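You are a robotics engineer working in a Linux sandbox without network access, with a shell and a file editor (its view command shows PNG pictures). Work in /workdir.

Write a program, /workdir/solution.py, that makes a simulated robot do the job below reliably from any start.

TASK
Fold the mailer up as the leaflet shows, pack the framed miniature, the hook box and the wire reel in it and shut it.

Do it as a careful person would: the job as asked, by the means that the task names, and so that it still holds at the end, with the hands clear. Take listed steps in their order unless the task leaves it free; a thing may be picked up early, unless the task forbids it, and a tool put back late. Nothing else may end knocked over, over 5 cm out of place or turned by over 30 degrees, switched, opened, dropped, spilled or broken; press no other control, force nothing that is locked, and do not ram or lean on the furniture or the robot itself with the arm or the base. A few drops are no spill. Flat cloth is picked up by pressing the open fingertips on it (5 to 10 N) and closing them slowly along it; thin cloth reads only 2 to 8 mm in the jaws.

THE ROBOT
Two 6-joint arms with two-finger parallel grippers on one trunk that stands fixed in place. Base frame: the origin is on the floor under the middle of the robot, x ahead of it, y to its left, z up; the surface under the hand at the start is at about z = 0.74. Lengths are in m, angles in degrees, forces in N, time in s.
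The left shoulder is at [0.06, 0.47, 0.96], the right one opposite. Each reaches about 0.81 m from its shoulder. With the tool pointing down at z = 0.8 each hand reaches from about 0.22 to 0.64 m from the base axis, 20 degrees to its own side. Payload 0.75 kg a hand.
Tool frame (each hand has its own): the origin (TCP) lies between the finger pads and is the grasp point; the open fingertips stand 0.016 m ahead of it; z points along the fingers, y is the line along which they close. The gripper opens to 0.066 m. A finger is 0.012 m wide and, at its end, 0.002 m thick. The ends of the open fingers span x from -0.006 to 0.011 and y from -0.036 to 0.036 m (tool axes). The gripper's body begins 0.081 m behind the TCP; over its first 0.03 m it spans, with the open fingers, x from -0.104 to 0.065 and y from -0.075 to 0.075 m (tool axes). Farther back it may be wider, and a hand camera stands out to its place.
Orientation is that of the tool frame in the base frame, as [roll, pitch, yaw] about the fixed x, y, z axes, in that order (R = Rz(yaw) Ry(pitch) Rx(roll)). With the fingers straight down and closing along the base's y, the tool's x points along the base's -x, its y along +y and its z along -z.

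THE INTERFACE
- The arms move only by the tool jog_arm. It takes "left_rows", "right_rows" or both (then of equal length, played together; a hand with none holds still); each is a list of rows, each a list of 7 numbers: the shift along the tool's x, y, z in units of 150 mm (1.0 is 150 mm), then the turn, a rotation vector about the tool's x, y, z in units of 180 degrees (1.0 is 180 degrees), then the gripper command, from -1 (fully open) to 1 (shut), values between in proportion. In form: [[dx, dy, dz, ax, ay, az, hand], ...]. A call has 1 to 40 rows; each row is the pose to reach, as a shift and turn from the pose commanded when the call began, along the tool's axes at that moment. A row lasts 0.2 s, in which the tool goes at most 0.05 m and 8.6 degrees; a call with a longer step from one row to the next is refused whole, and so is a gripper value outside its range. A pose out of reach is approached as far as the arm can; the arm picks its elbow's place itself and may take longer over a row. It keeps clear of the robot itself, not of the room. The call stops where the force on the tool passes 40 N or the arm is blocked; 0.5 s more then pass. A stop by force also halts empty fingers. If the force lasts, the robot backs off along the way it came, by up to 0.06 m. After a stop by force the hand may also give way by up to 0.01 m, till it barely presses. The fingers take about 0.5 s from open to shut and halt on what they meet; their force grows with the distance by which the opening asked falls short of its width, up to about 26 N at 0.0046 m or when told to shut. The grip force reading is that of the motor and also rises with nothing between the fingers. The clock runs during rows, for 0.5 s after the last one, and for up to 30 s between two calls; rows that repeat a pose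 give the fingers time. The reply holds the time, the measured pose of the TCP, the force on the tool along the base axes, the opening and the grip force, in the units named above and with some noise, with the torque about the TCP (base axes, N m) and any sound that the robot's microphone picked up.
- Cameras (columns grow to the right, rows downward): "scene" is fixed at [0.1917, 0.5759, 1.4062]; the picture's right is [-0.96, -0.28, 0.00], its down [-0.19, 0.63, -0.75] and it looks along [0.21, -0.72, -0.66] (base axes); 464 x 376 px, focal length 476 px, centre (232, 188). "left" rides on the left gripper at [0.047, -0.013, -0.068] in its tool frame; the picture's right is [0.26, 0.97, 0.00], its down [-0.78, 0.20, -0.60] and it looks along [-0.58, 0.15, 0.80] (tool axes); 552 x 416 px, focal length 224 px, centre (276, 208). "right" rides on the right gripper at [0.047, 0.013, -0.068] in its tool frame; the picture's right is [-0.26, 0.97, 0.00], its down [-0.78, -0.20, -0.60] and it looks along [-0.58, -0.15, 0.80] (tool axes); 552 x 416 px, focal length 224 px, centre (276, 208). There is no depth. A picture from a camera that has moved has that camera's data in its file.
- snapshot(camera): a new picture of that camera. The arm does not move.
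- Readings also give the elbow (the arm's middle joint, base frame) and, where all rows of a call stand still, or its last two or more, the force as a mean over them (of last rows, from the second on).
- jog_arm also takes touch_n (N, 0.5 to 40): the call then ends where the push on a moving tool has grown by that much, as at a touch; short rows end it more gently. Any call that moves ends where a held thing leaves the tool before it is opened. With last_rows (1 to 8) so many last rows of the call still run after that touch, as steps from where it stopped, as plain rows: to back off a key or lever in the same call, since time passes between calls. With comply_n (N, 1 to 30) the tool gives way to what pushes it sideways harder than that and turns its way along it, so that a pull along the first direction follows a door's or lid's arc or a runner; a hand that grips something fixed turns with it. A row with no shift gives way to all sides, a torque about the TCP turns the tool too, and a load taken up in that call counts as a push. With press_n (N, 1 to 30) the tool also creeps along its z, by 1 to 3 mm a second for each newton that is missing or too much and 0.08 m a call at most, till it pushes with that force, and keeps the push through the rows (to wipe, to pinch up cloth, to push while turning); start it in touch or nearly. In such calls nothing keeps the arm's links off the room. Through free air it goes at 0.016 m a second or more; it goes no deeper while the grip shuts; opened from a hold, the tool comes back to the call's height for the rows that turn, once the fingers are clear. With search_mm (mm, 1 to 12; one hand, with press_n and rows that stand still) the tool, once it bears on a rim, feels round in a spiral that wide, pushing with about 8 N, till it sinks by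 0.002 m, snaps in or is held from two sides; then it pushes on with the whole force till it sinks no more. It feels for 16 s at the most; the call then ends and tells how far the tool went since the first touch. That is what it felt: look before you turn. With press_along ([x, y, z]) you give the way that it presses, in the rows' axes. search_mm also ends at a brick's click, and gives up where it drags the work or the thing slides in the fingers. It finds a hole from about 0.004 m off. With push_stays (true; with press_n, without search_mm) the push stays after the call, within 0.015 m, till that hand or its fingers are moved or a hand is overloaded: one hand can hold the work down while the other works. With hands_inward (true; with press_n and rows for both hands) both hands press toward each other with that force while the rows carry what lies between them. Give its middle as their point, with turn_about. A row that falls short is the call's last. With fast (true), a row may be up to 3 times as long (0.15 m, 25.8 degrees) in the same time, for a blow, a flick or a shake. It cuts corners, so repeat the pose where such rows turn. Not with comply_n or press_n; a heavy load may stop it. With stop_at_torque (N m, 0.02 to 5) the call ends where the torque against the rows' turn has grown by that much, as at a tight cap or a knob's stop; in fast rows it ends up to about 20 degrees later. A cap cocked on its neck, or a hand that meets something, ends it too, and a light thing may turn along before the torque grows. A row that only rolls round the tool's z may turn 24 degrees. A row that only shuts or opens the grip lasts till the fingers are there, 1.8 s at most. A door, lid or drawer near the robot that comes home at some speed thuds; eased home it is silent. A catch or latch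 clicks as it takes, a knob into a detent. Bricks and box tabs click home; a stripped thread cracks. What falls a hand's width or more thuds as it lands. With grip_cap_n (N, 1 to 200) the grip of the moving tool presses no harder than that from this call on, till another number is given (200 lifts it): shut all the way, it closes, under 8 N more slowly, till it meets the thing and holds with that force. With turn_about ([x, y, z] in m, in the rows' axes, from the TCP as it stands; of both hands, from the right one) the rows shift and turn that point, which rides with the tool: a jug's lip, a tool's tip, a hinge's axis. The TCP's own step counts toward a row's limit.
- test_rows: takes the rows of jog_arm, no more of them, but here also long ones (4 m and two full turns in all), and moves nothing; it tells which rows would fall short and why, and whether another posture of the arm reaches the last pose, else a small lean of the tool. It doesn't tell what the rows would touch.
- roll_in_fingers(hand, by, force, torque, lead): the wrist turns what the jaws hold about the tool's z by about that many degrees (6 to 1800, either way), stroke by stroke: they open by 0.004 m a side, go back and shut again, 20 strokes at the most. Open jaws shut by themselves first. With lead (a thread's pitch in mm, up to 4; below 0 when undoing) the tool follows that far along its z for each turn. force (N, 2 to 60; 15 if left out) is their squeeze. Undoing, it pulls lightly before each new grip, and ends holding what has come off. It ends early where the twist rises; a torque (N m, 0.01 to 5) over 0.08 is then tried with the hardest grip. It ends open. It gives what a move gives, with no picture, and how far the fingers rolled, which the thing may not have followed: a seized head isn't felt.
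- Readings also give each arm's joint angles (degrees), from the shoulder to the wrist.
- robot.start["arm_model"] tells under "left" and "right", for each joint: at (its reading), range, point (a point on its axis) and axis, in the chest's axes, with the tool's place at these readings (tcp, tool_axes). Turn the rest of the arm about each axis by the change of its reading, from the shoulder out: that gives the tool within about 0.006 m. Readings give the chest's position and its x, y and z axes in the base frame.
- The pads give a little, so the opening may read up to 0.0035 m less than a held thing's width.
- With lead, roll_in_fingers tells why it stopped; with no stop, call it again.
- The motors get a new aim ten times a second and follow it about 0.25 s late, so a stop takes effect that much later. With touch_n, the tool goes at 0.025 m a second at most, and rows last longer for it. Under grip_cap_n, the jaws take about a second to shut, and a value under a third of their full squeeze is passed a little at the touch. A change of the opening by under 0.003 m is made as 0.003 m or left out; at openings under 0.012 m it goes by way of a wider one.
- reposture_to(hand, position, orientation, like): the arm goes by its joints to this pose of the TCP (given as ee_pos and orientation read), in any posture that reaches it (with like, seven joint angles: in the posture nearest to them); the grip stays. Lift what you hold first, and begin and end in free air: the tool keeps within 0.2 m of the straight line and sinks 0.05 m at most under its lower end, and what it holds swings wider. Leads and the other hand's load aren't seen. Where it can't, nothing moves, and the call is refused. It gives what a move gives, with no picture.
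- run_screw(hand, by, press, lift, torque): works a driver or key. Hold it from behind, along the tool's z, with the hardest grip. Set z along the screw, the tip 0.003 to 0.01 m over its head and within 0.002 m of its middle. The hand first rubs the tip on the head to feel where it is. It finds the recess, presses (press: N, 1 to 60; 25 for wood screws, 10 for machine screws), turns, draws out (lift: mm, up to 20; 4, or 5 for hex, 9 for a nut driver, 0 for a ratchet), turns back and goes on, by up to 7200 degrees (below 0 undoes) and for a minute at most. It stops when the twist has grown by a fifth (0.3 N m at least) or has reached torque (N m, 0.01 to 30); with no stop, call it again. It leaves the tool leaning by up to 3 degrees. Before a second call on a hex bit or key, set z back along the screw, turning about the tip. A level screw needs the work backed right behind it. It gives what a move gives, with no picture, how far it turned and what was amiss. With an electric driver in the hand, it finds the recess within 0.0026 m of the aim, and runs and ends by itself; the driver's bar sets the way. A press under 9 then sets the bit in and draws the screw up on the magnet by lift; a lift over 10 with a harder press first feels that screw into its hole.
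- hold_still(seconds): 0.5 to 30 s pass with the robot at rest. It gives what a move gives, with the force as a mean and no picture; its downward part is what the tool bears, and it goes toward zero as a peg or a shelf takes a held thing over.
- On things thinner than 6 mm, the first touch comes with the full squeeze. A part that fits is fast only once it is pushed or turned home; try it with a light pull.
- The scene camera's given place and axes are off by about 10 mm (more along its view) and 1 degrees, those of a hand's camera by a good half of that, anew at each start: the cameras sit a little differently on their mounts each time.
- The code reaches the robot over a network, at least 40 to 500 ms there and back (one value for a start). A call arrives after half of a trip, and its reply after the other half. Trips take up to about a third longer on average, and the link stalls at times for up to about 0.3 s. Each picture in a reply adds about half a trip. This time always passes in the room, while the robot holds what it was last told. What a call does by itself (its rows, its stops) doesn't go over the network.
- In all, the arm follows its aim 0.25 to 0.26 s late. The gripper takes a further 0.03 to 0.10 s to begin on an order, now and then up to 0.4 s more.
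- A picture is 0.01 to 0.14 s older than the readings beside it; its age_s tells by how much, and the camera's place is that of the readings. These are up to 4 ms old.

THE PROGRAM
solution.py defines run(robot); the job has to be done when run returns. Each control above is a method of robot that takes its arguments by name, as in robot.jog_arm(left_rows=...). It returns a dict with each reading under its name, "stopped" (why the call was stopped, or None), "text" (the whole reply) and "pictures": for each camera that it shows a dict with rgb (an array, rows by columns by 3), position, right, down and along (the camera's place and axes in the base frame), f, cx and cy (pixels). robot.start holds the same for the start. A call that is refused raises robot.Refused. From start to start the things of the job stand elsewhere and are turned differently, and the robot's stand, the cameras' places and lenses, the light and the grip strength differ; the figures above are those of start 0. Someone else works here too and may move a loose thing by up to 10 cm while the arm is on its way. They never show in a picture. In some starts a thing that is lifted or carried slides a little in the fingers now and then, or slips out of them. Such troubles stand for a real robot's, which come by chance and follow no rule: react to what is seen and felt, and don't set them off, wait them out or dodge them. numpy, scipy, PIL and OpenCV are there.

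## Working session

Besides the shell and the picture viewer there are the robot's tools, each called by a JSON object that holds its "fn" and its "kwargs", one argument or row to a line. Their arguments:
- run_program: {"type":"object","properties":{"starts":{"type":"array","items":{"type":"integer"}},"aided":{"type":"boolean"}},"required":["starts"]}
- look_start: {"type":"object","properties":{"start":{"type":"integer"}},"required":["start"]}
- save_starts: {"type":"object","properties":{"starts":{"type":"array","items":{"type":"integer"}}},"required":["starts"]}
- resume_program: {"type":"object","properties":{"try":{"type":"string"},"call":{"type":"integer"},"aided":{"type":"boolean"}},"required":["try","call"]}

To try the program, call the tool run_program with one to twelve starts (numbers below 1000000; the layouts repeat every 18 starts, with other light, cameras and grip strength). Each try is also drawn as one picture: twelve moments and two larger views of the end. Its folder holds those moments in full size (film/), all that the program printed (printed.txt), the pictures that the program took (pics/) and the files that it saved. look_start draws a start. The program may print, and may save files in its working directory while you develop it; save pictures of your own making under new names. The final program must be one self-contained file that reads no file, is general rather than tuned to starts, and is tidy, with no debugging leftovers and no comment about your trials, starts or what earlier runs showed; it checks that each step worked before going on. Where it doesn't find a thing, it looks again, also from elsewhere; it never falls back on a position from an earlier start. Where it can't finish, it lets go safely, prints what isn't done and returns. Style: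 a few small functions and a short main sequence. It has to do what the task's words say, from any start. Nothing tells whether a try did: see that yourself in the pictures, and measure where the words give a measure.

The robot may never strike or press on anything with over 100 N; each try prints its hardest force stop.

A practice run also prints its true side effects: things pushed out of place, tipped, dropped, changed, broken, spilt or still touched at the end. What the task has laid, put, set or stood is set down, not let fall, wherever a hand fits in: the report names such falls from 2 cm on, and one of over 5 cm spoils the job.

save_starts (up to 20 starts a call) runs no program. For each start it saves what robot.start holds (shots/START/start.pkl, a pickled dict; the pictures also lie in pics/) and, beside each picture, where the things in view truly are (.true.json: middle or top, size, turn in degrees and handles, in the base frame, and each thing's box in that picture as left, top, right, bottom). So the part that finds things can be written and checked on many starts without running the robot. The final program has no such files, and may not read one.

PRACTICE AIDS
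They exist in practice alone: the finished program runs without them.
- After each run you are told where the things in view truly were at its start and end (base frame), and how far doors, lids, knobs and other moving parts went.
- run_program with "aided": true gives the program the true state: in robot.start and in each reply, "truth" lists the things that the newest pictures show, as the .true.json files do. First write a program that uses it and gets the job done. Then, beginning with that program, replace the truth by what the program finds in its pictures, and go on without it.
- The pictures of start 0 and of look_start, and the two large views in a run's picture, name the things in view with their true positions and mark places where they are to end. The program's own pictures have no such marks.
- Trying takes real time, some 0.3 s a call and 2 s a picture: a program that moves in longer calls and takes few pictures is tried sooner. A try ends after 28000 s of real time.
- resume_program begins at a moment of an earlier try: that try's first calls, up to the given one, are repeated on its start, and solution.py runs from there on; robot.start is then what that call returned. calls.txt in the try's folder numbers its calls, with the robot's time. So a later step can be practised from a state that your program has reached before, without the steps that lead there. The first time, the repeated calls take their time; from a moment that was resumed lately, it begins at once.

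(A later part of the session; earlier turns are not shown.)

```bash
cd /workdir && ls && wc -l src/* && cat build.sh && cat src/p1*
```

```text
an1.py
an2.py
an3.py
an4.py
an5.py
an6.py
an7.py
build.sh
cal.pkl
cal.py
calib0.py
calib1.py
calib2.py
calib3.py
chk.py
clr.py
clr2.py
dry.py
e1.py
e10.py
e11.py
e12.py
e13.py
e14.py
e15.py
e16.py
e17.py
e18.py
e19.py
e2.py
e20.py
e21.py
e3.py
e4.py
e5.py
e6.py
e7.py
e8.py
e9.py
ed.py
fake.py
feas.py
kin.py
lg.sh
lib0.py
lib1.py
lib2.py
lk.py
mk.sh
model.py
mont.py
off.py
ops.py
pics
plot.py
res.sh
runs
shots
solution.py
src
st.py
start0
t1.py
t2.py
t3.py
t4.py
t5.py
t6.py
t7.py
t8.py
t9.py
th.py
tips.py
v
vis.py
x1.py
  118 src/dev.py
  353 src/p1.py
  366 src/p2.py
  366 src/p3.py
  375 src/p4.py
   45 src/stub.py
 1623 total
#!/bin/bash
cat src/p1.py src/p2.py src/p3.py src/p4.py "$@" > solution.py
"""Fold a roll-end mailer, pack three things in it and shut it.

Unless said otherwise, lengths are in mm and angles in degrees, in the mailer's frame: the origin lies on
the table under the middle of its base, x points toward the lid, y to the left and z up.
"""
from collections import namedtuple
from contextlib import contextmanager
from itertools import chain

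import cv2
import numpy as np
from scipy.spatial.transform import Rotation

X, Y, Z = np.eye(3)
TABLE = 740.0
CARD = 3.0
WORK_SPOT = (365, -15, 0)  # x, y and yaw in the base frame at which both arms reach all of the mailer


class Trouble(Exception):
    """A step did not work."""


# ---------------------------------------------------------------- geometry

def vec(*values):
    return np.array(values, float)


def unit(v):
    return np.asarray(v, float) / np.linalg.norm(v)


def rot(axis, angle):
    return cv2.Rodrigues(unit(axis) * np.radians(angle))[0]


def polar(radius, angle):
    return radius * vec(np.cos(np.radians(angle)), np.sin(np.radians(angle)))


def placed(spot):
    """Axes and origin, in the base frame, of a frame that lies on the table at (x, y, yaw)."""
    return rot(Z, spot[2]), vec(spot[0], spot[1], TABLE)


# ---------------------------------------------------------------- the blank

Panel = namedtuple('Panel', 'parent pivot axis outline')
SIDE_NAME = {1: 'left', -1: 'right'}
BASE_X, EAR_Y, WALL_Y, LID_Y = 54.0, 100.0, 99.7, 92.0
LID_HINGE, LID_LENGTH, WALL_HEIGHT = vec(54, 0, 65.1), 104.4, 66.0


def make_panels():
    """Each panel of the flat blank with its parent, its hinge and its outline (anticlockwise)."""
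    def both(half):
        return half + [(x, -y) for x, y in half[::-1]]

    ear = [(56, 100), (56, 144), (60, 148), (100, 148), (113, 124), (114.5, 100)]
    wing = [(118, 92), (122, 105), (130, 117), (145, 132), (165, 146), (196, 146), (214, 92)]
    table = {'base': (None, (0, 0), (0, 1), both([(-54, 103.2), (54, 103.2)])),
             'front': ('base', (-54, 0), (0, 1), both([(-116.5, 100), (-54, 100)])),
             'back': ('base', (54, 0), (0, -1), both([(54, 100), (117.6, 100)])),
             'lid': ('back', (117.6, 0), (0, -1), both([(117.6, 92), (222, 92)])),
             'tuck': ('lid', (222, 0), (0, -1), both([(222, 89), (261, 89), (270, 86.6), (276.6, 80), (279, 71)]))}
    for s, side in SIDE_NAME.items():
        for name, parent, y, points in (
                ('outer wall', 'base', 103.2, [(-54.5, 103.2), (-54.5, 166.3), (54.5, 166.3), (54.5, 103.2)]),
                ('wall top', side + ' outer wall', 166.3, [(-51, 166.3), (-51, 173.2), (51, 173.2), (51, 166.3)]),
                ('inner wall', side + ' wall top', 173.2, [(-51, 173.2), (-48, 234), (48, 234), (51, 173.2)]),
                ('front ear', 'front', 100, [(-x, y) for x, y in ear]),
                ('back ear', 'back', 100, ear),
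                ('wing', 'lid', 92, wing)):
            table[f'{side} {name}'] = (parent, (0, s * y), (s, 0), [(x, s * y) for x, y in points])
    panels = {}
    for name, (parent, pivot, axis, points) in table.items():
        q = np.array(points, 'f4')
        q = q if cv2.contourArea(q, True) > 0 else q[::-1]
        panels[name] = Panel(parent, vec(*pivot, 0), vec(*axis, 0), np.c_[q, np.zeros(len(q))])
    return panels


PANELS = make_panels()


def panel_frames(angles):
    """For each panel, the turn and shift that take it from the flat blank to its place."""
    frames = {None: (np.eye(3), Z * CARD / 2)}
    for name, panel in PANELS.items():
        turn, (R, t) = rot(panel.axis, angles.get(name, 0.0)), frames[panel.parent]
        frames[name] = R @ turn, t + R @ (panel.pivot - turn @ panel.pivot)
    del frames[None]
    return frames


# ---------------------------------------------------------------- the arms

UPPER, FORE, HAND, KINK = 305.9, 300.0, 199.7, np.radians(11.31)
TIP = vec(3, 0, 16)
OPEN = 66.0
DOWN = np.diag([-1.0, 1, -1])
GIVE = np.radians([0.6, 0.2, 0.27, 0.9, 0.55, 1.0]) / 1000
# How much is unknown: joint offsets, bend for each N m, shoulder shift, camera shift and turn, edge blur.
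ARM_SPREAD = np.r_[0.7, 1, 1, 3, 3, 3, [0.6] * 6, 0.5, 0.5, 1.5, [6] * 3, [0.6] * 3, 0.5]
Way = namedtuple('Way', 'p R gap force', defaults=(None, None, (0, 0, 0)))


def about_y(a):
    return np.array([[np.cos(a), 0, np.sin(a)], [0, 1, 0], [-np.sin(a), 0, np.cos(a)]])


def about_z(a):
    return np.array([[np.cos(a), -np.sin(a), 0], [np.sin(a), np.cos(a), 0], [0, 0, 1]])


def links(q):
    """Points (from the shoulder) and axes of the six joints, and the tool's axes, at joint angles in radians."""
    waist = about_z(q[0])
    fore = waist @ about_y(q[1] + q[2])
    rolled = fore @ about_z(q[3])
    tool = rolled @ about_y(q[4]) @ about_z(q[5])
    elbow = UPPER * (waist @ about_y(q[1] + KINK))[:, 2]
    wrist = elbow + FORE * fore[:, 2]
    points = np.array([0 * Z, 0 * Z, elbow, wrist, wrist, wrist])
    return points, np.array([Z, waist[:, 1], waist[:, 1], fore[:, 2], rolled[:, 1], tool[:, 2]]), tool


def forward(side, q):
    points, _, tool = links(q)
    return vec(60, 470 * side, 960) + points[3] + HAND * tool[:, 2], tool


def inverse(side, p, R):
    w = p - HAND * R[:, 2] - vec(60, 470 * side, 960)
    d = min(np.linalg.norm(w), UPPER + FORE - 0.001)
    waist, slope = np.arctan2(w[1], w[0]), np.arctan2(np.hypot(w[0], w[1]), w[2])
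    upper = slope - np.arccos((UPPER ** 2 + d * d - FORE ** 2) / (2 * UPPER * d)) - KINK
    fore = slope + np.arccos((FORE ** 2 + d * d - UPPER ** 2) / (2 * FORE * d))
    M = (about_z(waist) @ about_y(fore)).T @ R
    return vec(waist, upper, fore - upper, np.arctan2(M[1, 2], M[0, 2]), np.arccos(np.clip(M[2, 2], -1, 1)),
               np.arctan2(M[2, 1], -M[2, 0]))


def loads(q):
    """Torque of the arm's weight on each joint, in N m."""
    points, axes, tool = links(q)
    elbow, wrist = points[2:4]
    mass = vec(0.79, 0.73, 0.115, 0.6)
    middles = np.array([0.68 * elbow, elbow + 190 * axes[3], wrist + 47 * axes[5], wrist + tool @ vec(-20, 0, 105)])
    moments = np.array([mass[k:] @ (middles[k:] - point) for k, point in zip((0, 0, 1, 2, 2, 3), points)])
    return 0.00981 * (moments[:, 0] * axes[:, 1] - moments[:, 1] * axes[:, 0])


def joint_room(q):
    """How far the joints are from their limits and from a straight wrist."""
    q = np.degrees(q)
    return min(70 - q[1], q[2] - 10, 126 - q[4], q[4] - 3, 175 - abs(q[3]), 175 - abs(q[5]))


def fractions(n, ease):
    """Shares of a way in n steps; easing out keeps the soft joints from swinging past its end."""
    return np.r_[1:n, n - vec(0.45, 0.15, 0) if ease else n] / n


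def camera_pose(picture):
    axes = np.c_[picture['right'], picture['down'], picture['along']]
    return 1000 * vec(*picture['position']), Rotation.from_matrix(axes).as_matrix()


class Arm:
    """Moves the point between the fingertips, allowing for the joints' offsets, sag, friction and give."""

    def __init__(self, job, side):
        self.job, self.side, self.name = job, side, SIDE_NAME[side]
        self.read(job.robot.start)
        (p, R), (eye, axes) = self.seen, camera_pose(job.robot.start['pictures'][self.name])
        self.mount = R.T @ (eye - p), R.T @ axes
        self.calibrate(0 * ARM_SPREAD)
        self.rebase()
        self.goal, self.gap, self.push = self.q, OPEN, np.zeros(3)

    def calibrate(self, values):
        offset, bend, self.shift, lens_shift, lens_turn, self.blur = np.split(values, [6, 12, 15, 18, 21])
        self.offset, self.bend = np.radians([offset, bend])
        self.lens = self.mount[0] + lens_shift, cv2.Rodrigues(np.radians(lens_turn))[0] @ self.mount[1]

    def read(self, reply):
        self.seen = (1000 * vec(*reply[self.name + '_ee_pos']),
                     Rotation.from_euler('xyz', reply[self.name + '_orientation'], degrees=True).as_matrix())
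        self.q = inverse(self.side, *self.seen)
        self.width = 1000 * reply[self.name + '_width']
        self.force = vec(*reply[self.name + '_ft_force'])

    def rebase(self):
        """Take it that the arm is told to stay where it is."""
        self.aim, self.way = self.q, np.zeros(6)
        self.told = self.order(self.q)

    def order(self, q):
        """The pose to ask for so that the joints come to rest at q."""
        torque = loads(q)
        sag = vec(0, 0.2, -0.25, 0, -0.05, 0) + torque * [0, 0.129, 0.245, 0.7, 0.45, 0]
        friction = vec(0.28, 0.11, 0.3, 0.15, 0.17, 0.27) + abs(torque) * [0, 0.09, 0.065, 0, 0, 0]
        return forward(self.side, q + np.radians(self.way * friction - sag))

    def pose(self, q=None):
        """Where the fingertips are at these joint readings."""
        q = self.q if q is None else q
        p, R = forward(self.side, q + self.offset + self.bend * loads(q))
        return self.in_frame(p + R @ TIP - self.shift, R)

    def joints(self, p, R, force=(0, 0, 0)):
        """Joint readings at which the fingertips are at p and push with that force."""
        axes, origin = placed(self.job.spot)
        q = inverse(self.side, axes @ (p - R @ TIP) + origin + self.shift, axes @ R)
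        points, joint_axes, tool = links(q)
        levers = np.cross(joint_axes, points[3] + tool @ (TIP + HAND * Z) - points)
        return q - self.offset - self.bend * loads(q) + GIVE * (levers @ axes @ force)

    def hand(self, tilt=0, lean=0, spin=0):
        """Fingers down and closing along y, then spun, with the wrist tilted to its own side and leant to the front."""
        return rot(Y, -lean) @ rot(X, -self.side * tilt) @ DOWN @ rot(Z, spin)

    def lean_to_reach(self, p, tilt, least=0, spin=0):
        """The least lean with which the arm reaches p with ease."""
        leans = range(least, 31, 2)
        return next((k for k in leans if self.joints(p, self.hand(tilt, k, spin))[1] < np.radians(63)), leans[-1])

    def go(self, *ways, step=25):
        """Straight lines through the waypoints; a waypoint keeps the last turn and gap unless it gives new ones."""
        last, rows = Way(*self.pose(self.goal), self.gap, self.push), []
        for count, way in enumerate((Way(*way) for way in ways), 1):
            way = Way(vec(*way.p), last.R if way.R is None else way.R, last.gap if way.gap is None else way.gap,
                      vec(*way.force))
            turn = cv2.Rodrigues(last.R.T @ way.R)[0].ravel()
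            n = int(max((np.linalg.norm(way.p - last.p) + 40 * np.linalg.norm(turn)) / step,
                        np.linalg.norm(way.force - last.force) / 3, np.degrees(np.linalg.norm(turn)) / 6) - 0.001) + 1
            for t in fractions(n, count == len(ways) and np.linalg.norm(way.p - last.p) > 9 * n):
                rows.append((self.joints(last.p + t * (way.p - last.p), last.R @ cv2.Rodrigues(t * turn)[0],
                                         last.force + t * (way.force - last.force)), way.gap))
            last = way
        self.goal, self.gap, self.push = self.joints(last.p, last.R), last.gap, last.force
        self.play(rows)

    def travel(self, p, R, gap=None):
        """Through free air, by the joints."""
        start, self.goal = self.aim, self.joints(vec(*p), R)
        self.gap, self.push = self.gap if gap is None else gap, np.zeros(3)
        path = [forward(self.side, start + (self.goal - start) * t) for t in np.linspace(0, 1, 11)]
        worst = max(max(np.linalg.norm(b[0] - a[0]) / 28, np.linalg.norm(b[1] - a[1]) / 0.15) for a, b in zip(path, path[1:]))
        n = int(10 * worst) + 1
        self.play([(start + (self.goal - start) * t, self.gap) for t in fractions(n, True)])

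    def jaws(self, gap):
        self.gap = gap
        self.play([(self.aim, gap)])

    def play(self, rows):
        """Send rows of joint angles and gaps; carry on where the robot only stops because card gave way in the jaws."""
        while rows:
            before, (p0, R0), coded = (self.aim, self.told), self.told, []
            for q, gap in rows[:40]:
                self.way = np.clip(self.way + (q - self.aim) / np.radians(0.04), -1, 1)
                self.aim, self.told = q, self.order(q)
                turn = cv2.Rodrigues(R0.T @ self.told[1])[0].ravel()
                coded.append(np.r_[R0.T @ (self.told[0] - p0) / 150, turn / np.pi, 1 - 2 * gap / OPEN].round(7).tolist())
            try:
                reply = self.job.call('jog_arm', **{self.name + '_rows': coded})
            except self.job.robot.Refused as refusal:
                self.aim, self.told = before
                self.goal = self.aim
                raise Trouble(f'the {self.name} arm refused a move: {refusal}')
            stop = reply['stopped']
            if stop:
                self.job.recover(self)
                if 'left the tool' not in stop:
                    self.goal, self.push = self.q, np.zeros(3)
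                    raise Trouble(f'the {self.name} arm was stopped: {stop}')
                rows = rows[int(stop.split('row ')[1].split()[0]) - 1:]
            elif 'out of reach' in reply['text']:
                self.settle()
                raise Trouble(f'the {self.name} arm does not reach')
            else:
                rows = rows[40:]

    def settle(self):
        """In free air: make sure of the pose that the robot holds as commanded."""
        self.rebase()
        self.goal, self.push = self.q, np.zeros(3)
        try:
            self.job.call('reposture_to', hand=self.name, position=(self.told[0] / 1000).tolist(),
                          orientation=Rotation.from_matrix(self.told[1]).as_euler('xyz', degrees=True).tolist())
        except self.job.robot.Refused:
            pass

    def in_frame(self, p, R=np.eye(3)):
        """A pose of the base frame in the mailer's frame."""
        axes, origin = placed(self.job.spot)
        return axes.T @ (p - origin), axes.T @ R

    def lag(self):
        return self.pose()[0] - self.pose(self.goal)[0]

    def draw_back(self, distance=80, gap=None):
        """Let go and back off along the fingers."""
        p, R = self.pose(self.goal)
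        self.go((p, R))
        if gap is not None:
            self.jaws(gap)
        self.go((p - distance * R[:, 2], R), step=15)

    def park(self):
        """Up, and out to this arm's own side, where its camera has the mailer in view."""
        p, R = self.pose(self.goal)
        self.go((p, R), (vec(p[0], p[1], max(p[2], 130)), R))
        home = vec(-55, 200 * self.side, 175)
        self.travel(home, self.hand(24, self.lean_to_reach(home, 24, 4)), OPEN)
        if np.linalg.norm(self.lag()) > 3:
            self.settle()


class Job:
    """The robot, and what is known of the mailer."""

    def __init__(self, robot):
        self.robot, self.heard, self.table, self.things = robot, '', None, {}
        self.spot, self.angles, self.expected = vec(*WORK_SPOT), dict.fromkeys(PANELS, 0.0), {}
        self.arms = self.left, self.right = Arm(self, 1), Arm(self, -1)
        for arm in self.arms:
            arm.settle()

    def call(self, control, **arguments):
        reply = getattr(self.robot, control)(**arguments)
        for arm in self.arms:
            arm.read(reply)
        self.heard += ' '.join(line for line in reply['text'].splitlines() if 'heard' in line)
        return reply

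    def wait(self, seconds):
        self.call('hold_still', seconds=seconds)

    def other(self, arm):
        return self.left if arm is self.right else self.right

    def recover(self, stopped):
        """A stop takes the push off both arms: give it back to the one that holds the work."""
        for arm in self.arms:
            arm.rebase()
        holder = self.other(stopped)
        if holder.push.any():
            force, holder.push = holder.push, np.zeros(3)
            holder.go((*holder.pose(holder.goal), None, force))
```

```bash
cd /workdir && cat src/p3*
```

```text
# ---------------------------------------------------------------- holding

def finger(p, R, gap, sign, force=(0, 0, 0)):
    """The waypoint that puts one fingertip (the one toward sign * tool y) at p."""
    return p - sign * gap / 2 * R[:, 1], R, gap, force


def press(arm, p, R, force, gap=0):
    """Come from above and press on something with the fingertips."""
    arm.travel(vec(p[0], p[1], 125), R, gap)
    arm.go((p + 12 * Z,))
    arm.go((p,), (p, R, gap, -force * Z), step=5)
    if abs(arm.lag()[2]) > 7:
        raise Trouble('the fingertips do not rest where they should')


def hold_base(arm, x=-2, y=25, lean=6, tilt=24):
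    p = vec(x, y * arm.side, CARD)
    press(arm, p, arm.hand(tilt, arm.lean_to_reach(p, tilt, lean)), 17)


def pinch(arm, p, R, thickness, force=0):
    """Come along the fingers and take an upright piece of card between the pads; p is the grasp point."""
    p = p + 8 * R[:, 2]
    arm.travel(p - 70 * R[:, 2], R, thickness + 34)
    arm.go((p,), step=12)
    arm.jaws(thickness + 7)
    arm.jaws(0)
    if not thickness - 2.2 < arm.width < thickness + 3:
        raise Trouble('no card between the fingers')
    if force:
        arm.go((p, R, 0, -force * Z))


def let_go(arm):
    if arm.width > 1 or not arm.push.any():
        arm.draw_back(70, max(arm.gap, 34) if arm.width > 1 else None)
    arm.park()


# ---------------------------------------------------------------- folding

def lift_flap(arm, hinge, radius, top, creep=0):
    """Raise a flap that lies flat by pushing on its edge with the outer finger; it keeps part of the bend."""
    s, lean = arm.side, arm.lean_to_reach(hinge + arm.side * Y * (0.8 * radius - 33), 9)

    def at(r, angle, force=0, down=0, tilt=9):
        out = vec(0, *polar(1, angle) * (s, 1))
        return finger(hinge + r * out + lean / 12 * Z, arm.hand(tilt, lean), OPEN, s, -force * out - down * Z)

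    p, R = at(radius + 7, 0)[:2]
    arm.travel(p + 100 * Z, R, OPEN)
    arm.go((p + 8 * Z,))
    arm.go((p,), at(radius + 7, 0, 0, 5), at(radius, 0, 7, 5), step=3)
    # The fingertip keeps its hold only if it sits right down in the corner between the edge and the table.
    for force, down in ((0, 10), (9, 10), (9, 0)):
        arm.go(at(radius, 0, force, down))
    arm.go(*[at(radius - creep * a / top, a, 9) for a in np.linspace(0, top, 6)[1:]], step=3)
    arm.job.wait(3)
    arm.go(*[at(radius + 8, a) for a in (top, 0.6 * top, 0.3 * top)], at(radius + 8, 4, tilt=30), step=6)


def over_bend(arm, arc, start, top):
    """Follow an arc of waypoints to the top angle, let the crease set, and ease off."""
    arm.go(*[arc(a) for a in np.linspace(start, top, 11)], step=8)
    arm.job.wait(6)
    arm.go(*[arc(a) for a in np.linspace(top, 75, 6)[1:]], step=10)


def fold_back_ear(arm):
    s, hinge = arm.side, vec(80, arm.side * EAR_Y, 0)
    leans = [arm.lean_to_reach(hinge + vec(0, y * s, z), tilt) for y, z, tilt in ((5, 0, 32), (-50, 20, 20))]

    def arc(a):
        y, z = polar(36, a) + polar(CARD / 2, a - 90)
        R = arm.hand(np.interp(a, [45, 100], [32, 20]), np.interp(a, [15, 100], leans))
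        return finger(hinge + vec(0, s * y, z + CARD / 2), R, np.interp(a, [70, 110], [OPEN, 30]), s)

    p, R = finger(hinge + vec(0, 56 * s, 3 + leans[0] / 12), arm.hand(32, leans[0]), OPEN, s)[:2]
    if arm.job.angles[arm.name + ' back ear'] < 10:
        lift_flap(arm, hinge, 48, 40)
    else:
        arm.travel(p + 100 * Z, R, OPEN)
    arm.go((p, R), (p - 16 * s * Y,), step=5)
    over_bend(arm, arc, 15, 158)
    arm.park()


def ear_grasp(arm, back, lean, swing=0):
    """The grasp on a back ear when the back wall stands at that angle and the base is swung up about its front edge."""
    turn = rot(Y, -swing)
    x, z = polar(45, back + 38)
    R = turn @ arm.hand(0, lean)
    return vec(-BASE_X, 0, CARD / 2) + turn @ vec(2 * BASE_X + x, arm.side * EAR_Y, z), R


def steer_back_wall(arm, lean, *stages):
    """With an ear in the fingers, go through (back wall angle, swing) pairs; lean is the hand's with the wall flat."""
    ways = []
    for a, b in zip(stages, stages[1:]):
        for back, swing in np.linspace(a, b, 7)[1:]:
            p, R = ear_grasp(arm, back, lean + back, swing)
            ways.append((p + 8 * R[:, 2], R))
    arm.go(*ways, step=7)


def better_spot(job, angles):
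    """The spot nearest to WORK_SPOT to which the blank, so bent, can slide without touching anything."""
    room = room_map(job.table)
    points = np.concatenate(mailer_slabs((0, 0, 0), angles), 1)[0, ::3] - TABLE * Z
    points = np.vstack([points, [(0, y, 0) for y in (-255, 255)]])

    def score(spot):
        path = map(placed, np.linspace(job.spot, spot, 7)[1:])
        tight = sum(max(0, 12 - room_at(room, points @ axes.T + origin).min()) for axes, origin in path)
        return -np.linalg.norm((spot - WORK_SPOT) * (3, 1, 4)) - 5 * tight

    return max((climb(score, start, vec(3, 3, 1), (8, 4, 2, 1)) for start in (job.spot, vec(*WORK_SPOT))), key=lambda r: r[0])[1]


def slide_to(arm, spot):
    """Slide the mailer, which this hand holds, to another spot on the table."""
    job, (p, R) = arm.job, arm.pose(arm.goal)
    path = map(placed, np.linspace(job.spot, spot, 7)[1:])
    arm.go(*[(*arm.in_frame(axes @ p + origin, axes @ R), None, arm.push) for axes, origin in path], step=10)
    job.spot = vec(*spot)


def drag_blank(arm):
    """Press the flat blank with both open fingertips and draw it nearer."""
    p = vec(0, 0, CARD)
    press(arm, p, arm.hand(0, arm.lean_to_reach(p, 0)), 7, OPEN)
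    slide_to(arm, better_spot(arm.job, {}))
    arm.park()


def take_back_ear(arm):
    """Gives the lean that the hand would have with the back wall flat."""
    back = arm.job.angles['back']
    lean = arm.lean_to_reach(ear_grasp(arm, back, 0)[0], 0, -14)
    pinch(arm, *ear_grasp(arm, back, lean), CARD)
    return lean - back


def bend_back_wall(arm, top):
    lean = take_back_ear(arm)
    steer_back_wall(arm, lean, (arm.job.angles['back'], 0), (top, 0))
    arm.job.wait(5)
    steer_back_wall(arm, lean, (top, 0), (0.57 * top, 0))
    let_go(arm)


def start_front_wall(arm):
    """The front wall lies too near the robot to be lifted: it is held down, and the rest is swung up instead."""
    other, back = arm.job.other(arm), arm.job.angles['back']
    lean = take_back_ear(arm)
    press(other, vec(-95, 25 * other.side, CARD), other.hand(15, 3, -90 * other.side), 16)
    steer_back_wall(arm, lean, (back, 0), (back - 6, 62))
    arm.job.wait(5)
    steer_back_wall(arm, lean, (back - 6, 62), (back, 31))
    other.draw_back(110)
    other.park()
    steer_back_wall(arm, lean, (back, 31), (back, 0))
    let_go(arm)


def fold_front_wall(arm):
    def arc(a):
        x, z = polar(50, a) + polar(CARD / 2, a - 90)
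        R = arm.hand(np.interp(a, [50, 100], [0, 20]), np.interp(a, [60, 110], [14, 0]), 90 * arm.side)
        return finger(vec(-BASE_X - x, 62 * arm.side, z + CARD / 2), R, np.interp(a, [60, 110], [OPEN, 14]), -arm.side)

    start = max(8, arm.job.angles['front'] - 24)
    p, R = arc(start)[:2]
    arm.travel(p + vec(-10, 0, 90), R, OPEN)
    arm.go((p + vec(-10, 0, 3),))
    over_bend(arm, arc, start, 149)
    arm.park()


def start_side_flap(arm):
    lift_flap(arm, vec(-2, 169 * arm.side, 0), 65, 62, creep=2)
    arm.park()


def front_grasp(arm, angle):
    x, z = polar(48, angle)
    return vec(-BASE_X - x, 55 * arm.side, z + CARD / 2), rot(Y, angle - 90) @ arm.hand(18, 0, 90 * arm.side)


def steer_front_wall(arm, angle):
    p, R = front_grasp(arm, angle)
    arm.go((p + 8 * R[:, 2], R, 0, arm.push), (p + 8 * R[:, 2], R, 0, -10 * Z), step=4)
    arm.job.angles['front'] = angle


def hold_front_wall(arm):
    """Hold the wall just short of upright, so that its ears swing in clear of the base."""
    pinch(arm, *front_grasp(arm, arm.job.angles['front']), CARD)
    steer_front_wall(arm, 83)


def fold_front_ear(arm):
    s = arm.side
    R = arm.hand(8, arm.lean_to_reach(vec(-35, 70 * s, 36), 8, 2))

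    def arc(a):
        y, x = polar(34, a) + polar(12, a - 90)
        return vec(x - 58, s * (EAR_Y + y), 36), R, 0

    arm.travel(arc(-20)[0] + 85 * Z, R, 0)
    arm.go(arc(-20))
    over_bend(arm, arc, 0, 158)
    arm.park()


def raise_back_wall(arm):
    """The hand keeps its hold, for the wall would spring back."""
    steer_back_wall(arm, take_back_ear(arm), (arm.job.angles['back'], 0), (90, 0))
    arm.job.angles['back'] = 89


def raise_side_wall(arm):
    s = arm.side
    lean = arm.lean_to_reach(vec(-2, 200 * s, 20), 30)

    def at(y, z, tilt, least=0):
        return finger(vec(-2, s * y, z), arm.hand(tilt, max(least, lean)), OPEN, s)

    arm.travel(*at(245, 100, 30)[:3])
    arm.go(at(243, 3, 30))
    path = [at(222, 8, 30), at(208, 27, 28), at(188, 46, 25), at(150, 68, 16, 8), at(115, 84, 8, 21), at(82, 82, 4, 24)]
    arm.go(*path, step=8)
    arm.job.wait(4)
    arm.go(path[4], path[3], at(175, 95, 5, 20), at(180, 140, 0, 20), step=10)


def crease_wall_top(arm):
    """Press the inner wall down right beside the wall top, or only the inner wall's own crease would bend."""
    R = arm.hand(5, 18, 90 * arm.side)

    def at(y, z, inward=0, down=0):
        return vec(-2, arm.side * y, z), R, 0, vec(0, -arm.side * inward, -down)

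    arm.travel(*at(185, 130)[:3])
    arm.go(at(175, 55))
    arm.go(at(106, 77), at(103, 73), at(102, 68, 4, 6), at(100, 66.5, 8, 10), at(99, 66.5, 10, 14), at(99, 66.5, 10, 19), step=4)
    arm.job.wait(5)
    arm.go(at(100, 72), at(135, 80), at(175, 75), at(185, 130), step=12)


def roll_wall(arm):
    """Roll the inner wall over between the jaws, pinch the double wall and stroke down till the tabs click home."""
    s, job, R = arm.side, arm.job, arm.hand(0, 24)

    def outer(y, z, gap, tilt, lean=24):
        return finger(vec(-2, s * y, z), arm.hand(tilt, lean), gap, s)

    def middle(y, z, down=0):
        return vec(-2, s * y, z), R, None, -down * Z

    lean = arm.lean_to_reach(vec(-2, 170 * s, 60), 20, 12)
    arm.travel(*outer(240, 110, OPEN, 20, lean)[:3])
    arm.go(outer(235, 46, OPEN, 20, lean))
    arm.go(outer(177, 54, OPEN, 20, max(lean, 16)), outer(137, 50, OPEN, 20, 23), outer(120, 50, 56, 20), outer(104, 51, 46, 20),
           outer(104, 43, 40, 14), outer(104, 32, 36, 6), outer(105, 20, 34, 0), step=6)
    for gap, y, z in ((25, 91, 21), (17, 95, 24), (8, 98.5, 28)):
        arm.go(middle(y, z), step=4)
        arm.jaws(gap)
    job.heard = ''
    for down in (14, 20, 24):
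        arm.go(middle(WALL_Y, 28), middle(WALL_Y, 20, down), step=2)
        job.wait(1)
        if 'click' in job.heard:
            break
        arm.go(middle(WALL_Y, arm.pose()[0][2]))
        arm.jaws(13)
        arm.go(middle(WALL_Y - 0.5, 28), step=4)
        arm.jaws(8)
    z = arm.pose()[0][2]
    arm.go(middle(WALL_Y, z, 8))
    arm.jaws(0)
    arm.go(middle(WALL_Y, z, 10))
    return 'click' in job.heard


def press_wall_top(arm):
    p = vec(0, arm.side * (WALL_Y + 0.5), WALL_HEIGHT)
    R = arm.hand(45, arm.lean_to_reach(p, 45, 10))
    arm.travel(p - 60 * R[:, 2], R, 0)
    arm.go((p + 10 * Z,))
    arm.go((p,), (p, R, 0, -13 * Z), step=4)


# ---------------------------------------------------------------- the lid

def crease_tuck(arm):
    """Pinch the upright tuck flap at its corner and turn it about its crease."""
    hinge = LID_HINGE + LID_LENGTH * Z
    R = arm.hand(68, 0, -90 * arm.side)
    p = vec(0, 72 * arm.side, 36)
    pinch(arm, hinge + p, R, CARD)

    def arc(a):
        return hinge + rot(Y, -a) @ (p + 8 * R[:, 2]), rot(Y, -a) @ R

    arm.go(*[arc(a) for a in np.linspace(0, 100, 11)[1:]], step=8)
    arm.job.wait(4)
    arm.go(*[arc(a) for a in np.linspace(100, 60, 5)[1:]], step=8)
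    let_go(arm)


def fold_wing(arm):
    s = arm.side

    def arc(a):
        y, x = polar(36, a) + polar(np.interp(a, [0, 60], [8, 3]), a - 90)
        R = arm.hand(50, np.interp(a, [0, 60, 160], [-12, 0, 30]))
        return vec(BASE_X - x, s * (LID_Y + y), 100), R, 0

    p, R = arc(-22)[:2]
    arm.travel(p + vec(0, 70 * s, 70), R, 0)
    arm.go((p + vec(0, 45 * s, 0),), arc(-22))
    over_bend(arm, arc, 0, 166)
    arm.draw_back(70)
    arm.park()


def on_lid(arm, lid, back=20):
    """A point on the lid's outer face, so far back from the tuck flap's crease."""
    return LID_HINGE + rot(Y, -lid) @ vec(CARD / 2, 15 * arm.side, LID_LENGTH - back)


def tip_lid(arm):
    """Push the lid over from behind, so that it rests leaning over the box."""
    R = arm.hand(18, 0, 90 * arm.side)
    arm.travel(on_lid(arm, -18) + 110 * Z, R, 0)
    arm.go((on_lid(arm, -18),))
    arm.go(*[(on_lid(arm, a),) for a in np.linspace(-10, 66, 9)], step=8)
    arm.job.wait(5)
    arm.go(*[(on_lid(arm, a),) for a in (50, 35, 20)], (on_lid(arm, 20) + 70 * Z,), step=12)
    arm.park()


def shut_lid(arm):
    """Cradle the lid's front edge between the fingers, squeeze the tuck flap in behind the front wall, and press."""
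    s, start = arm.side, max(arm.job.angles['lid'] + 5, 42)

    def push(lid, lean, gap=OPEN, down=0):
        return finger(on_lid(arm, lid), arm.hand(12, lean, 90 * s), gap, s, -down * Z)

    def cradle(lid, tuck):
        across = on_lid(arm, lid) - on_lid(arm, lid, 0) - rot(Y, -lid) @ (rot(Y, -tuck) @ vec(CARD / 2, 0, 38) - X * CARD / 2)
        return push(lid, np.degrees(np.arctan2(across[2], across[0])), np.linalg.norm(across))

    p, R, gap, _ = cradle(start, 45)
    arm.travel(p + 60 * Z, R, gap)
    arm.go((p,), step=8)
    arm.go(*[cradle(start, tuck) for tuck in (65, 80, 95, 110, 122)], step=3)
    arm.go(*[cradle(lid, 122 - max(0, lid - 60)) for lid in np.linspace(start, 68, 4)[1:]], step=5)
    arm.go(push(70, 35, 55), push(74, 10), push(80, -10), push(90, -14), push(92, -14, down=3), step=5)
    arm.job.wait(12)
    arm.go(push(85, -14), push(70, -14), step=4)
    arm.park()
```

```bash
cd /workdir && cat src/p4*
```

```text
# ---------------------------------------------------------------- packing

HAND_CORNERS = np.array([[65, 0, -82], [-104, 0, -112], [-104, 0, -152], [0, 76, -85], [0, -76, -85]])


def carry_path(arm, name, turn):
    """Poses from the grasp on a thing, turned so from its place in the box, round the lid to that place."""
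    thing, start, s = THINGS[name], arm.in_frame(placed(arm.job.things[name])[1])[0], arm.side
    (x, y), beside = thing.place, min(310, 235 + abs(turn))
    stops = np.array([(*start[:2], 8, turn), (*start[:2], 44, turn), (start[0], s * max(abs(start[1]), beside), 44, turn),
                      (20, s * beside, 44, 0), (x - 16, s * 235, 44, 0), (x - 16, s * 200, 92, 0), (x - 16, y, 92, 0),
                      (x - 6, y, 80, 0), (x - 4, y, 26, 0), (x, y, CARD + 8, 0)])
    steps = [*stops[:2], *np.linspace(*stops[2:4], 2 + int(abs(turn) / 10)), *stops[4:]]
    return [(step[:3], rot(Z, step[3]) @ arm.hand(0, thing.lean, 180)) for step in steps]


def above(p, R):
    return p - 80 * R[:, 2], R


def ease(arm, path, room):
    """The least margin of the joints, and of the hand from the leaflet, the mailer and the robot's stand."""
    (axes, origin), path = placed(arm.job.spot), [above(*path[0]), *path]
    joints = np.array([arm.joints(p, R) for p, R in path])
    if abs(np.diff(joints, axis=0)).max() > 2:
        return -99
    corners = np.vstack([p + HAND_CORNERS @ R.T for p, R in path[:-5]])
    in_base = corners @ axes.T + origin
    margins = [room_at(room, in_base), np.max(in_base[:, ::2] - (170, 845), 1),
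               np.max(abs(corners) - (56, 105, 66), 1), np.max(abs(corners - 58 * X) - (8, 148, 230), 1)]
    return min(np.min(margins) / 3, *map(joint_room, joints))


def plan_carry(arm, name):
    """The easiest path, or None where the thing lies out of reach."""
    job, round_thing = arm.job, len(THINGS[name].outline) > 4
    room = room_map(cv2.morphologyEx(job.table, cv2.MORPH_CLOSE, np.ones((25, 25))))
    turns = (job.things[name][2] - job.spot[2]) % 180 + np.arange(-360, 181, 20 if round_thing else 180)
    paths = {turn: carry_path(arm, name, turn) for turn in turns}
    margins = {turn: ease(arm, path, room) for turn, path in paths.items()}
    turn = max(turns, key=lambda turn: min(margins[turn], 10) - abs(turn) / 100)
    return paths[turn] if margins[turn] > 2 else None


def search_thing(job, name):
    """Look over both sides of the table and into the box, beginning where the thing was last seen."""
    first = job.left if job.things.pop(name, Y)[1] > 0 else job.right
    for arm in first, job.other(first):
        arm.park()
        for view in chain([snap(arm)], overview(arm), peek_in_box(arm)):
            spot = spot_thing(view, name)
            if spot is not None:
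                job.things[name] = spot
                break
        arm.park()
        if name in job.things:
            return
    raise Trouble(f'the {name} is not in sight')


def peek_in_box(arm):
    arm.park()
    for y in (60, -20):
        arm.travel(vec(-25, y * arm.side, 140), arm.hand(0, 20), OPEN)
        yield snap(arm)


def hover(arm, name, p, R):
    """Go above the thing and look at it once more; tells whether it still lies as it did."""
    job = arm.job
    arm.travel(vec(20, 310 * arm.side, 140), R, OPEN)
    arm.go(above(p, R))
    spot = spot_thing(snap(arm), name)
    if spot is None:
        search_thing(job, name)
        return False
    moved, job.things[name] = np.linalg.norm((spot - job.things[name])[:2]), spot
    return moved < 15


def drag_thing(arm, name):
    """Press on the thing and draw it toward the place beside the box."""
    def top():
        return arm.in_frame(placed(arm.job.things[name])[1])[0] + THINGS[name].height * Z

    p = top()
    away = p - arm.in_frame(vec(60, 470 * arm.side, 0))[0]
    turn = rot(Z, np.degrees(np.arctan2(away[1], away[0])))
    R = next((turn @ arm.hand(0, k) for k in range(10, 45, 5) if arm.joints(p, turn @ arm.hand(0, k))[1] < np.radians(60)),
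             turn @ arm.hand(0, 45))
    if hover(arm, name, p, R):
        p = top()
        arm.go((p + 12 * Z, R, 16))
        arm.go((p,), (p, R, None, -5 * Z), step=5)
        to = p + 75 * unit((vec(60, 330 * arm.side, 0) - p) * (1, 1, 0))
        arm.go((to, R, None, -5 * Z), (to,), (to + 70 * Z, R, OPEN), step=10)
        arm.job.things[name][:2] += (placed(arm.job.spot)[0] @ (to - p))[:2]


def holds(arm, name):
    return abs(arm.width + 1 - THINGS[name].width) < 5


def carry(arm, name, path):
    """Take the thing along the path into the box; if that fails with it in the hand, put it back."""
    arm.go((path[0][0] + 22 * Z, path[0][1]))
    arm.go(path[0], step=6)
    if arm.lag()[2] > 4:
        raise Trouble(f'the fingers came down on the {name}')
    arm.jaws(THINGS[name].width + 3)
    arm.jaws(0)
    done = 1
    try:
        for end, step in ((2, 10), (len(path) - 5, 20), (len(path) - 3, 20), (len(path) - 1, 10), (len(path), 5)):
            if not holds(arm, name):
                raise Trouble(f'the {name} is not in the fingers')
            arm.go(*path[done:end], step=step)
            done = end
        if not holds(arm, name) or arm.lag()[2] > 9:
            raise Trouble(f'the {name} did not go down into the box')
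    except Trouble:
        if holds(arm, name):
            arm.go(*path[:done][::-1], step=15)
            arm.jaws(OPEN)
        raise
    arm.jaws(min(OPEN, THINGS[name].width + 6))
    arm.go(*path[-2:-5:-1], step=12)
    arm.go(path[-5])


def withdraw(arm):
    """Park by way of the free side of the table, where the hand has room to turn."""
    p, R = arm.pose(arm.goal)
    arm.go((vec(p[0], p[1], max(p[2], 100)), R), (vec(20, 310 * arm.side, 140),))
    arm.park()


def pack(job, name):
    for _ in range(8):
        if name not in job.things:
            search_thing(job, name)
        if in_box(job, job.things[name]):
            return
        arm = job.left if job.left.in_frame(placed(job.things[name])[1])[0][1] > 0 else job.right
        look(arm)
        try:
            path = plan_carry(arm, name)
            if path is None:
                drag_thing(arm, name)
            elif hover(arm, name, *path[0]):
                carry(arm, name, plan_carry(arm, name) or path)
                job.things[name] = job.spot
            withdraw(arm)
        except Trouble as trouble:
            print(trouble)
            arm.draw_back(70, OPEN)
            withdraw(arm)
            search_thing(job, name)
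    raise Trouble(f'the {name} cannot be picked up')


# ---------------------------------------------------------------- the steps

def survey(job):
    """Calibrate both arms on the flat blank, and find the things and the free table."""
    start_views = [View(arm, job.robot.start['pictures'][arm.name]) for arm in job.arms]
    job.spot = max((search_mailer(view, job.spot, {}) for view in start_views), key=lambda r: r[0])[1]
    views, tips, fits = list(overview(job.right)), {}, []
    for arm in job.arms:
        own = []
        for p, R in calibration_poses(arm):
            arm.travel(p, R, OPEN)
            own.append(snap(arm))
        tips[arm] = find_fingertips(own)
        spot = search_mailer(own[len(own) // 3], job.spot, {})[1]
        values, support = calibrate(own, {arm: tips[arm]}, np.r_[spot, 0 * ARM_SPREAD], (30, 30, 20, 12, 8, 5, 3))
        if support < 90 * len(own):
            raise Trouble('the flat blank is not seen well enough')
        job.spot = values[:3]
        fits.append(values)
        views += own + (list(overview(arm)) if arm is job.left else [])
    job.spot = calibrate(views, tips, np.r_[(fits[0][:3] + fits[1][:3]) / 2, fits[0][3:], fits[1][3:]], (8, 5, 3, 3))[0][:3]
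    job.table = map_table(views, job.spot)
    for name in THINGS:
        spots = [spot for spot in (spot_thing(view, name) for view in views) if spot is not None]
        if spots:
            job.things[name] = min(spots, key=lambda spot: np.linalg.norm((spots - spot)[:, :2], axis=1).sum())
    for arm in job.arms[::-1]:
        arm.park()


def panel(arm, name):
    return name if name in PANELS else f'{arm.name} {name}'


def expect(arm, angles):
    """Tell the next look which bends may have come about; paired panels are those on this arm's side."""
    arm.job.expected |= {panel(arm, name): angle for name, angle in angles.items()}


def bend(arm, action, least, expected):
    """Do the action, and again if need be, till the first of the expected panels is seen bent by at least that angle."""
    job, name = arm.job, panel(arm, next(iter(expected)))
    for tries in range(4):
        if tries or job.angles[name] < least:
            look(arm)
        if job.angles[name] >= least:
            return
        if tries < 3:
            expect(arm, expected)
            try:
                action(arm)
            except Trouble as trouble:
                print(trouble)
                let_go(arm)
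    raise Trouble(f'the {name} panel is not bent far enough')


@contextmanager
def held(arm, hold, *where):
    """This hand holds the mailer while the other one works."""
    look(arm)
    hold(arm, *where)
    yield arm.job.other(arm)
    let_go(arm)


def bring_within_reach(job):
    if any(arm.lean_to_reach(vec(80, 105 * arm.side, 0), 15) > 22 for arm in job.arms):
        arm = min(job.arms, key=lambda arm: arm.joints(CARD * Z, arm.hand())[1])
        look(arm)
        drag_blank(arm)
        job.other(arm).park()


def fold_back_ears(job):
    for holder in job.right, job.left:
        with held(holder, hold_base) as arm:
            bend(arm, fold_back_ear, 75, {'back ear': 92})


def start_walls(job):
    """With the lid off the table, there is room to slide the mailer to where both arms reach all of it."""
    left, right = job.arms
    if job.angles['back'] < 20:
        with held(left, hold_base, 0, 45):
            bend(right, lambda arm: bend_back_wall(arm, 62), 20, {'back': 30})
    if job.angles['front'] < 16:
        take_back_ear(right)
        slide_to(right, better_spot(job, job.angles))
        let_go(right)
        look(left)
        bend(right, start_front_wall, 16, {'front': 30})
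    with held(left, hold_base, -22, 45, 22):
        bend(right, lambda arm: bend_back_wall(arm, 93), 42, {'back': 50})


def raise_front_wall(job):
    with held(job.left, hold_base, 28, 28, 8, 18) as arm:
        bend(arm, fold_front_wall, 76, {'front': 86, 'left front ear': -3, 'right front ear': -3})
        bend(arm, start_side_flap, 11, {'inner wall': 22, 'wall top': 3})
    with held(job.right, hold_base, 0, 25) as arm:
        bend(arm, start_side_flap, 11, {'inner wall': 22, 'wall top': 3})


def fold_front_ears(job):
    for holder in job.arms:
        with held(holder, hold_front_wall) as arm:
            bend(arm, fold_front_ear, 75, {'front ear': 92})
            if arm is job.left:
                steer_front_wall(holder, 94)
                job.expected = {'front': 89}


def roll_side_wall(arm):
    """The hand ends pinching the double wall; tells whether the tabs clicked."""
    bend(arm, raise_side_wall, 30, {'outer wall': 44, 'wall top': 6, 'inner wall': 38})
    expect(arm, {'outer wall': 50, 'wall top': 48, 'inner wall': 38})
    crease_wall_top(arm)
    look(arm)
    expect(arm, ROLLED)
    return roll_wall(arm)


ROLLED = {'outer wall': 90, 'wall top': 80, 'inner wall': 99}


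def is_rolled(arm):
    return arm.job.angles[arm.name + ' outer wall'] > 78


def roll_side_walls(job):
    left, right = job.arms
    clicked = dict.fromkeys(job.arms, False)
    if is_rolled(left):
        look(left)
        press_wall_top(left)
    else:
        with held(right, raise_back_wall):
            clicked[left] = roll_side_wall(left)
    if not is_rolled(right):
        job.angles |= job.expected
        clicked[right] = roll_side_wall(right)
    for arm in job.arms:
        let_go(arm)
    for arm in job.arms[::-1]:
        expect(arm, ROLLED)
        look(arm)
        if not is_rolled(arm):
            raise Trouble(f'the {arm.name} side wall did not lock')
        if not clicked[arm]:
            press_wall_top(arm)
            let_go(arm)


def pack_things(job):
    for name in THINGS:
        pack(job, name)


def fold_lid_flaps(job):
    with held(job.left, press_wall_top) as arm:
        bend(arm, crease_tuck, 40, {'tuck': 58, 'lid': 2})
        bend(arm, fold_wing, 78, {'wing': 94, 'lid': -3})
    with held(job.right, press_wall_top) as arm:
        bend(arm, fold_wing, 78, {'wing': 94, 'lid': -3})


def close_lid(job):
    with held(job.left, press_wall_top) as arm:
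        bend(arm, tip_lid, 25, {'lid': 35})
        bend(arm, shut_lid, 82, {'lid': 90, 'tuck': 90})


STEPS = {'look the table over': survey,
         'bring the blank within reach': bring_within_reach,
         'fold the back ears': fold_back_ears,
         'start the front and back walls': start_walls,
         'raise the front wall': raise_front_wall,
         'fold the front ears': fold_front_ears,
         'roll the side walls over': roll_side_walls,
         'pack the things': pack_things,
         'fold the lid wings and the tuck flap': fold_lid_flaps,
         'shut the lid': close_lid}


def hands_off(job):
    for arm in job.arms:
        for move in let_go, Arm.park:
            try:
                move(arm)
                break
            except Trouble as trouble:
                print(trouble)


def attempt(job, step):
    """Try a step up to three times; tells whether it worked."""
    for _ in range(3):
        try:
            step(job)
            return True
        except Trouble as trouble:
            print(trouble)
            hands_off(job)
    return False


def run(robot):
    job, to_do = Job(robot), list(STEPS)
    while to_do and attempt(job, STEPS[to_do[0]]):
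        to_do.pop(0)
    print('Not done: ' + ', '.join(to_do) if to_do else 'The mailer is folded, packed and shut.')
```

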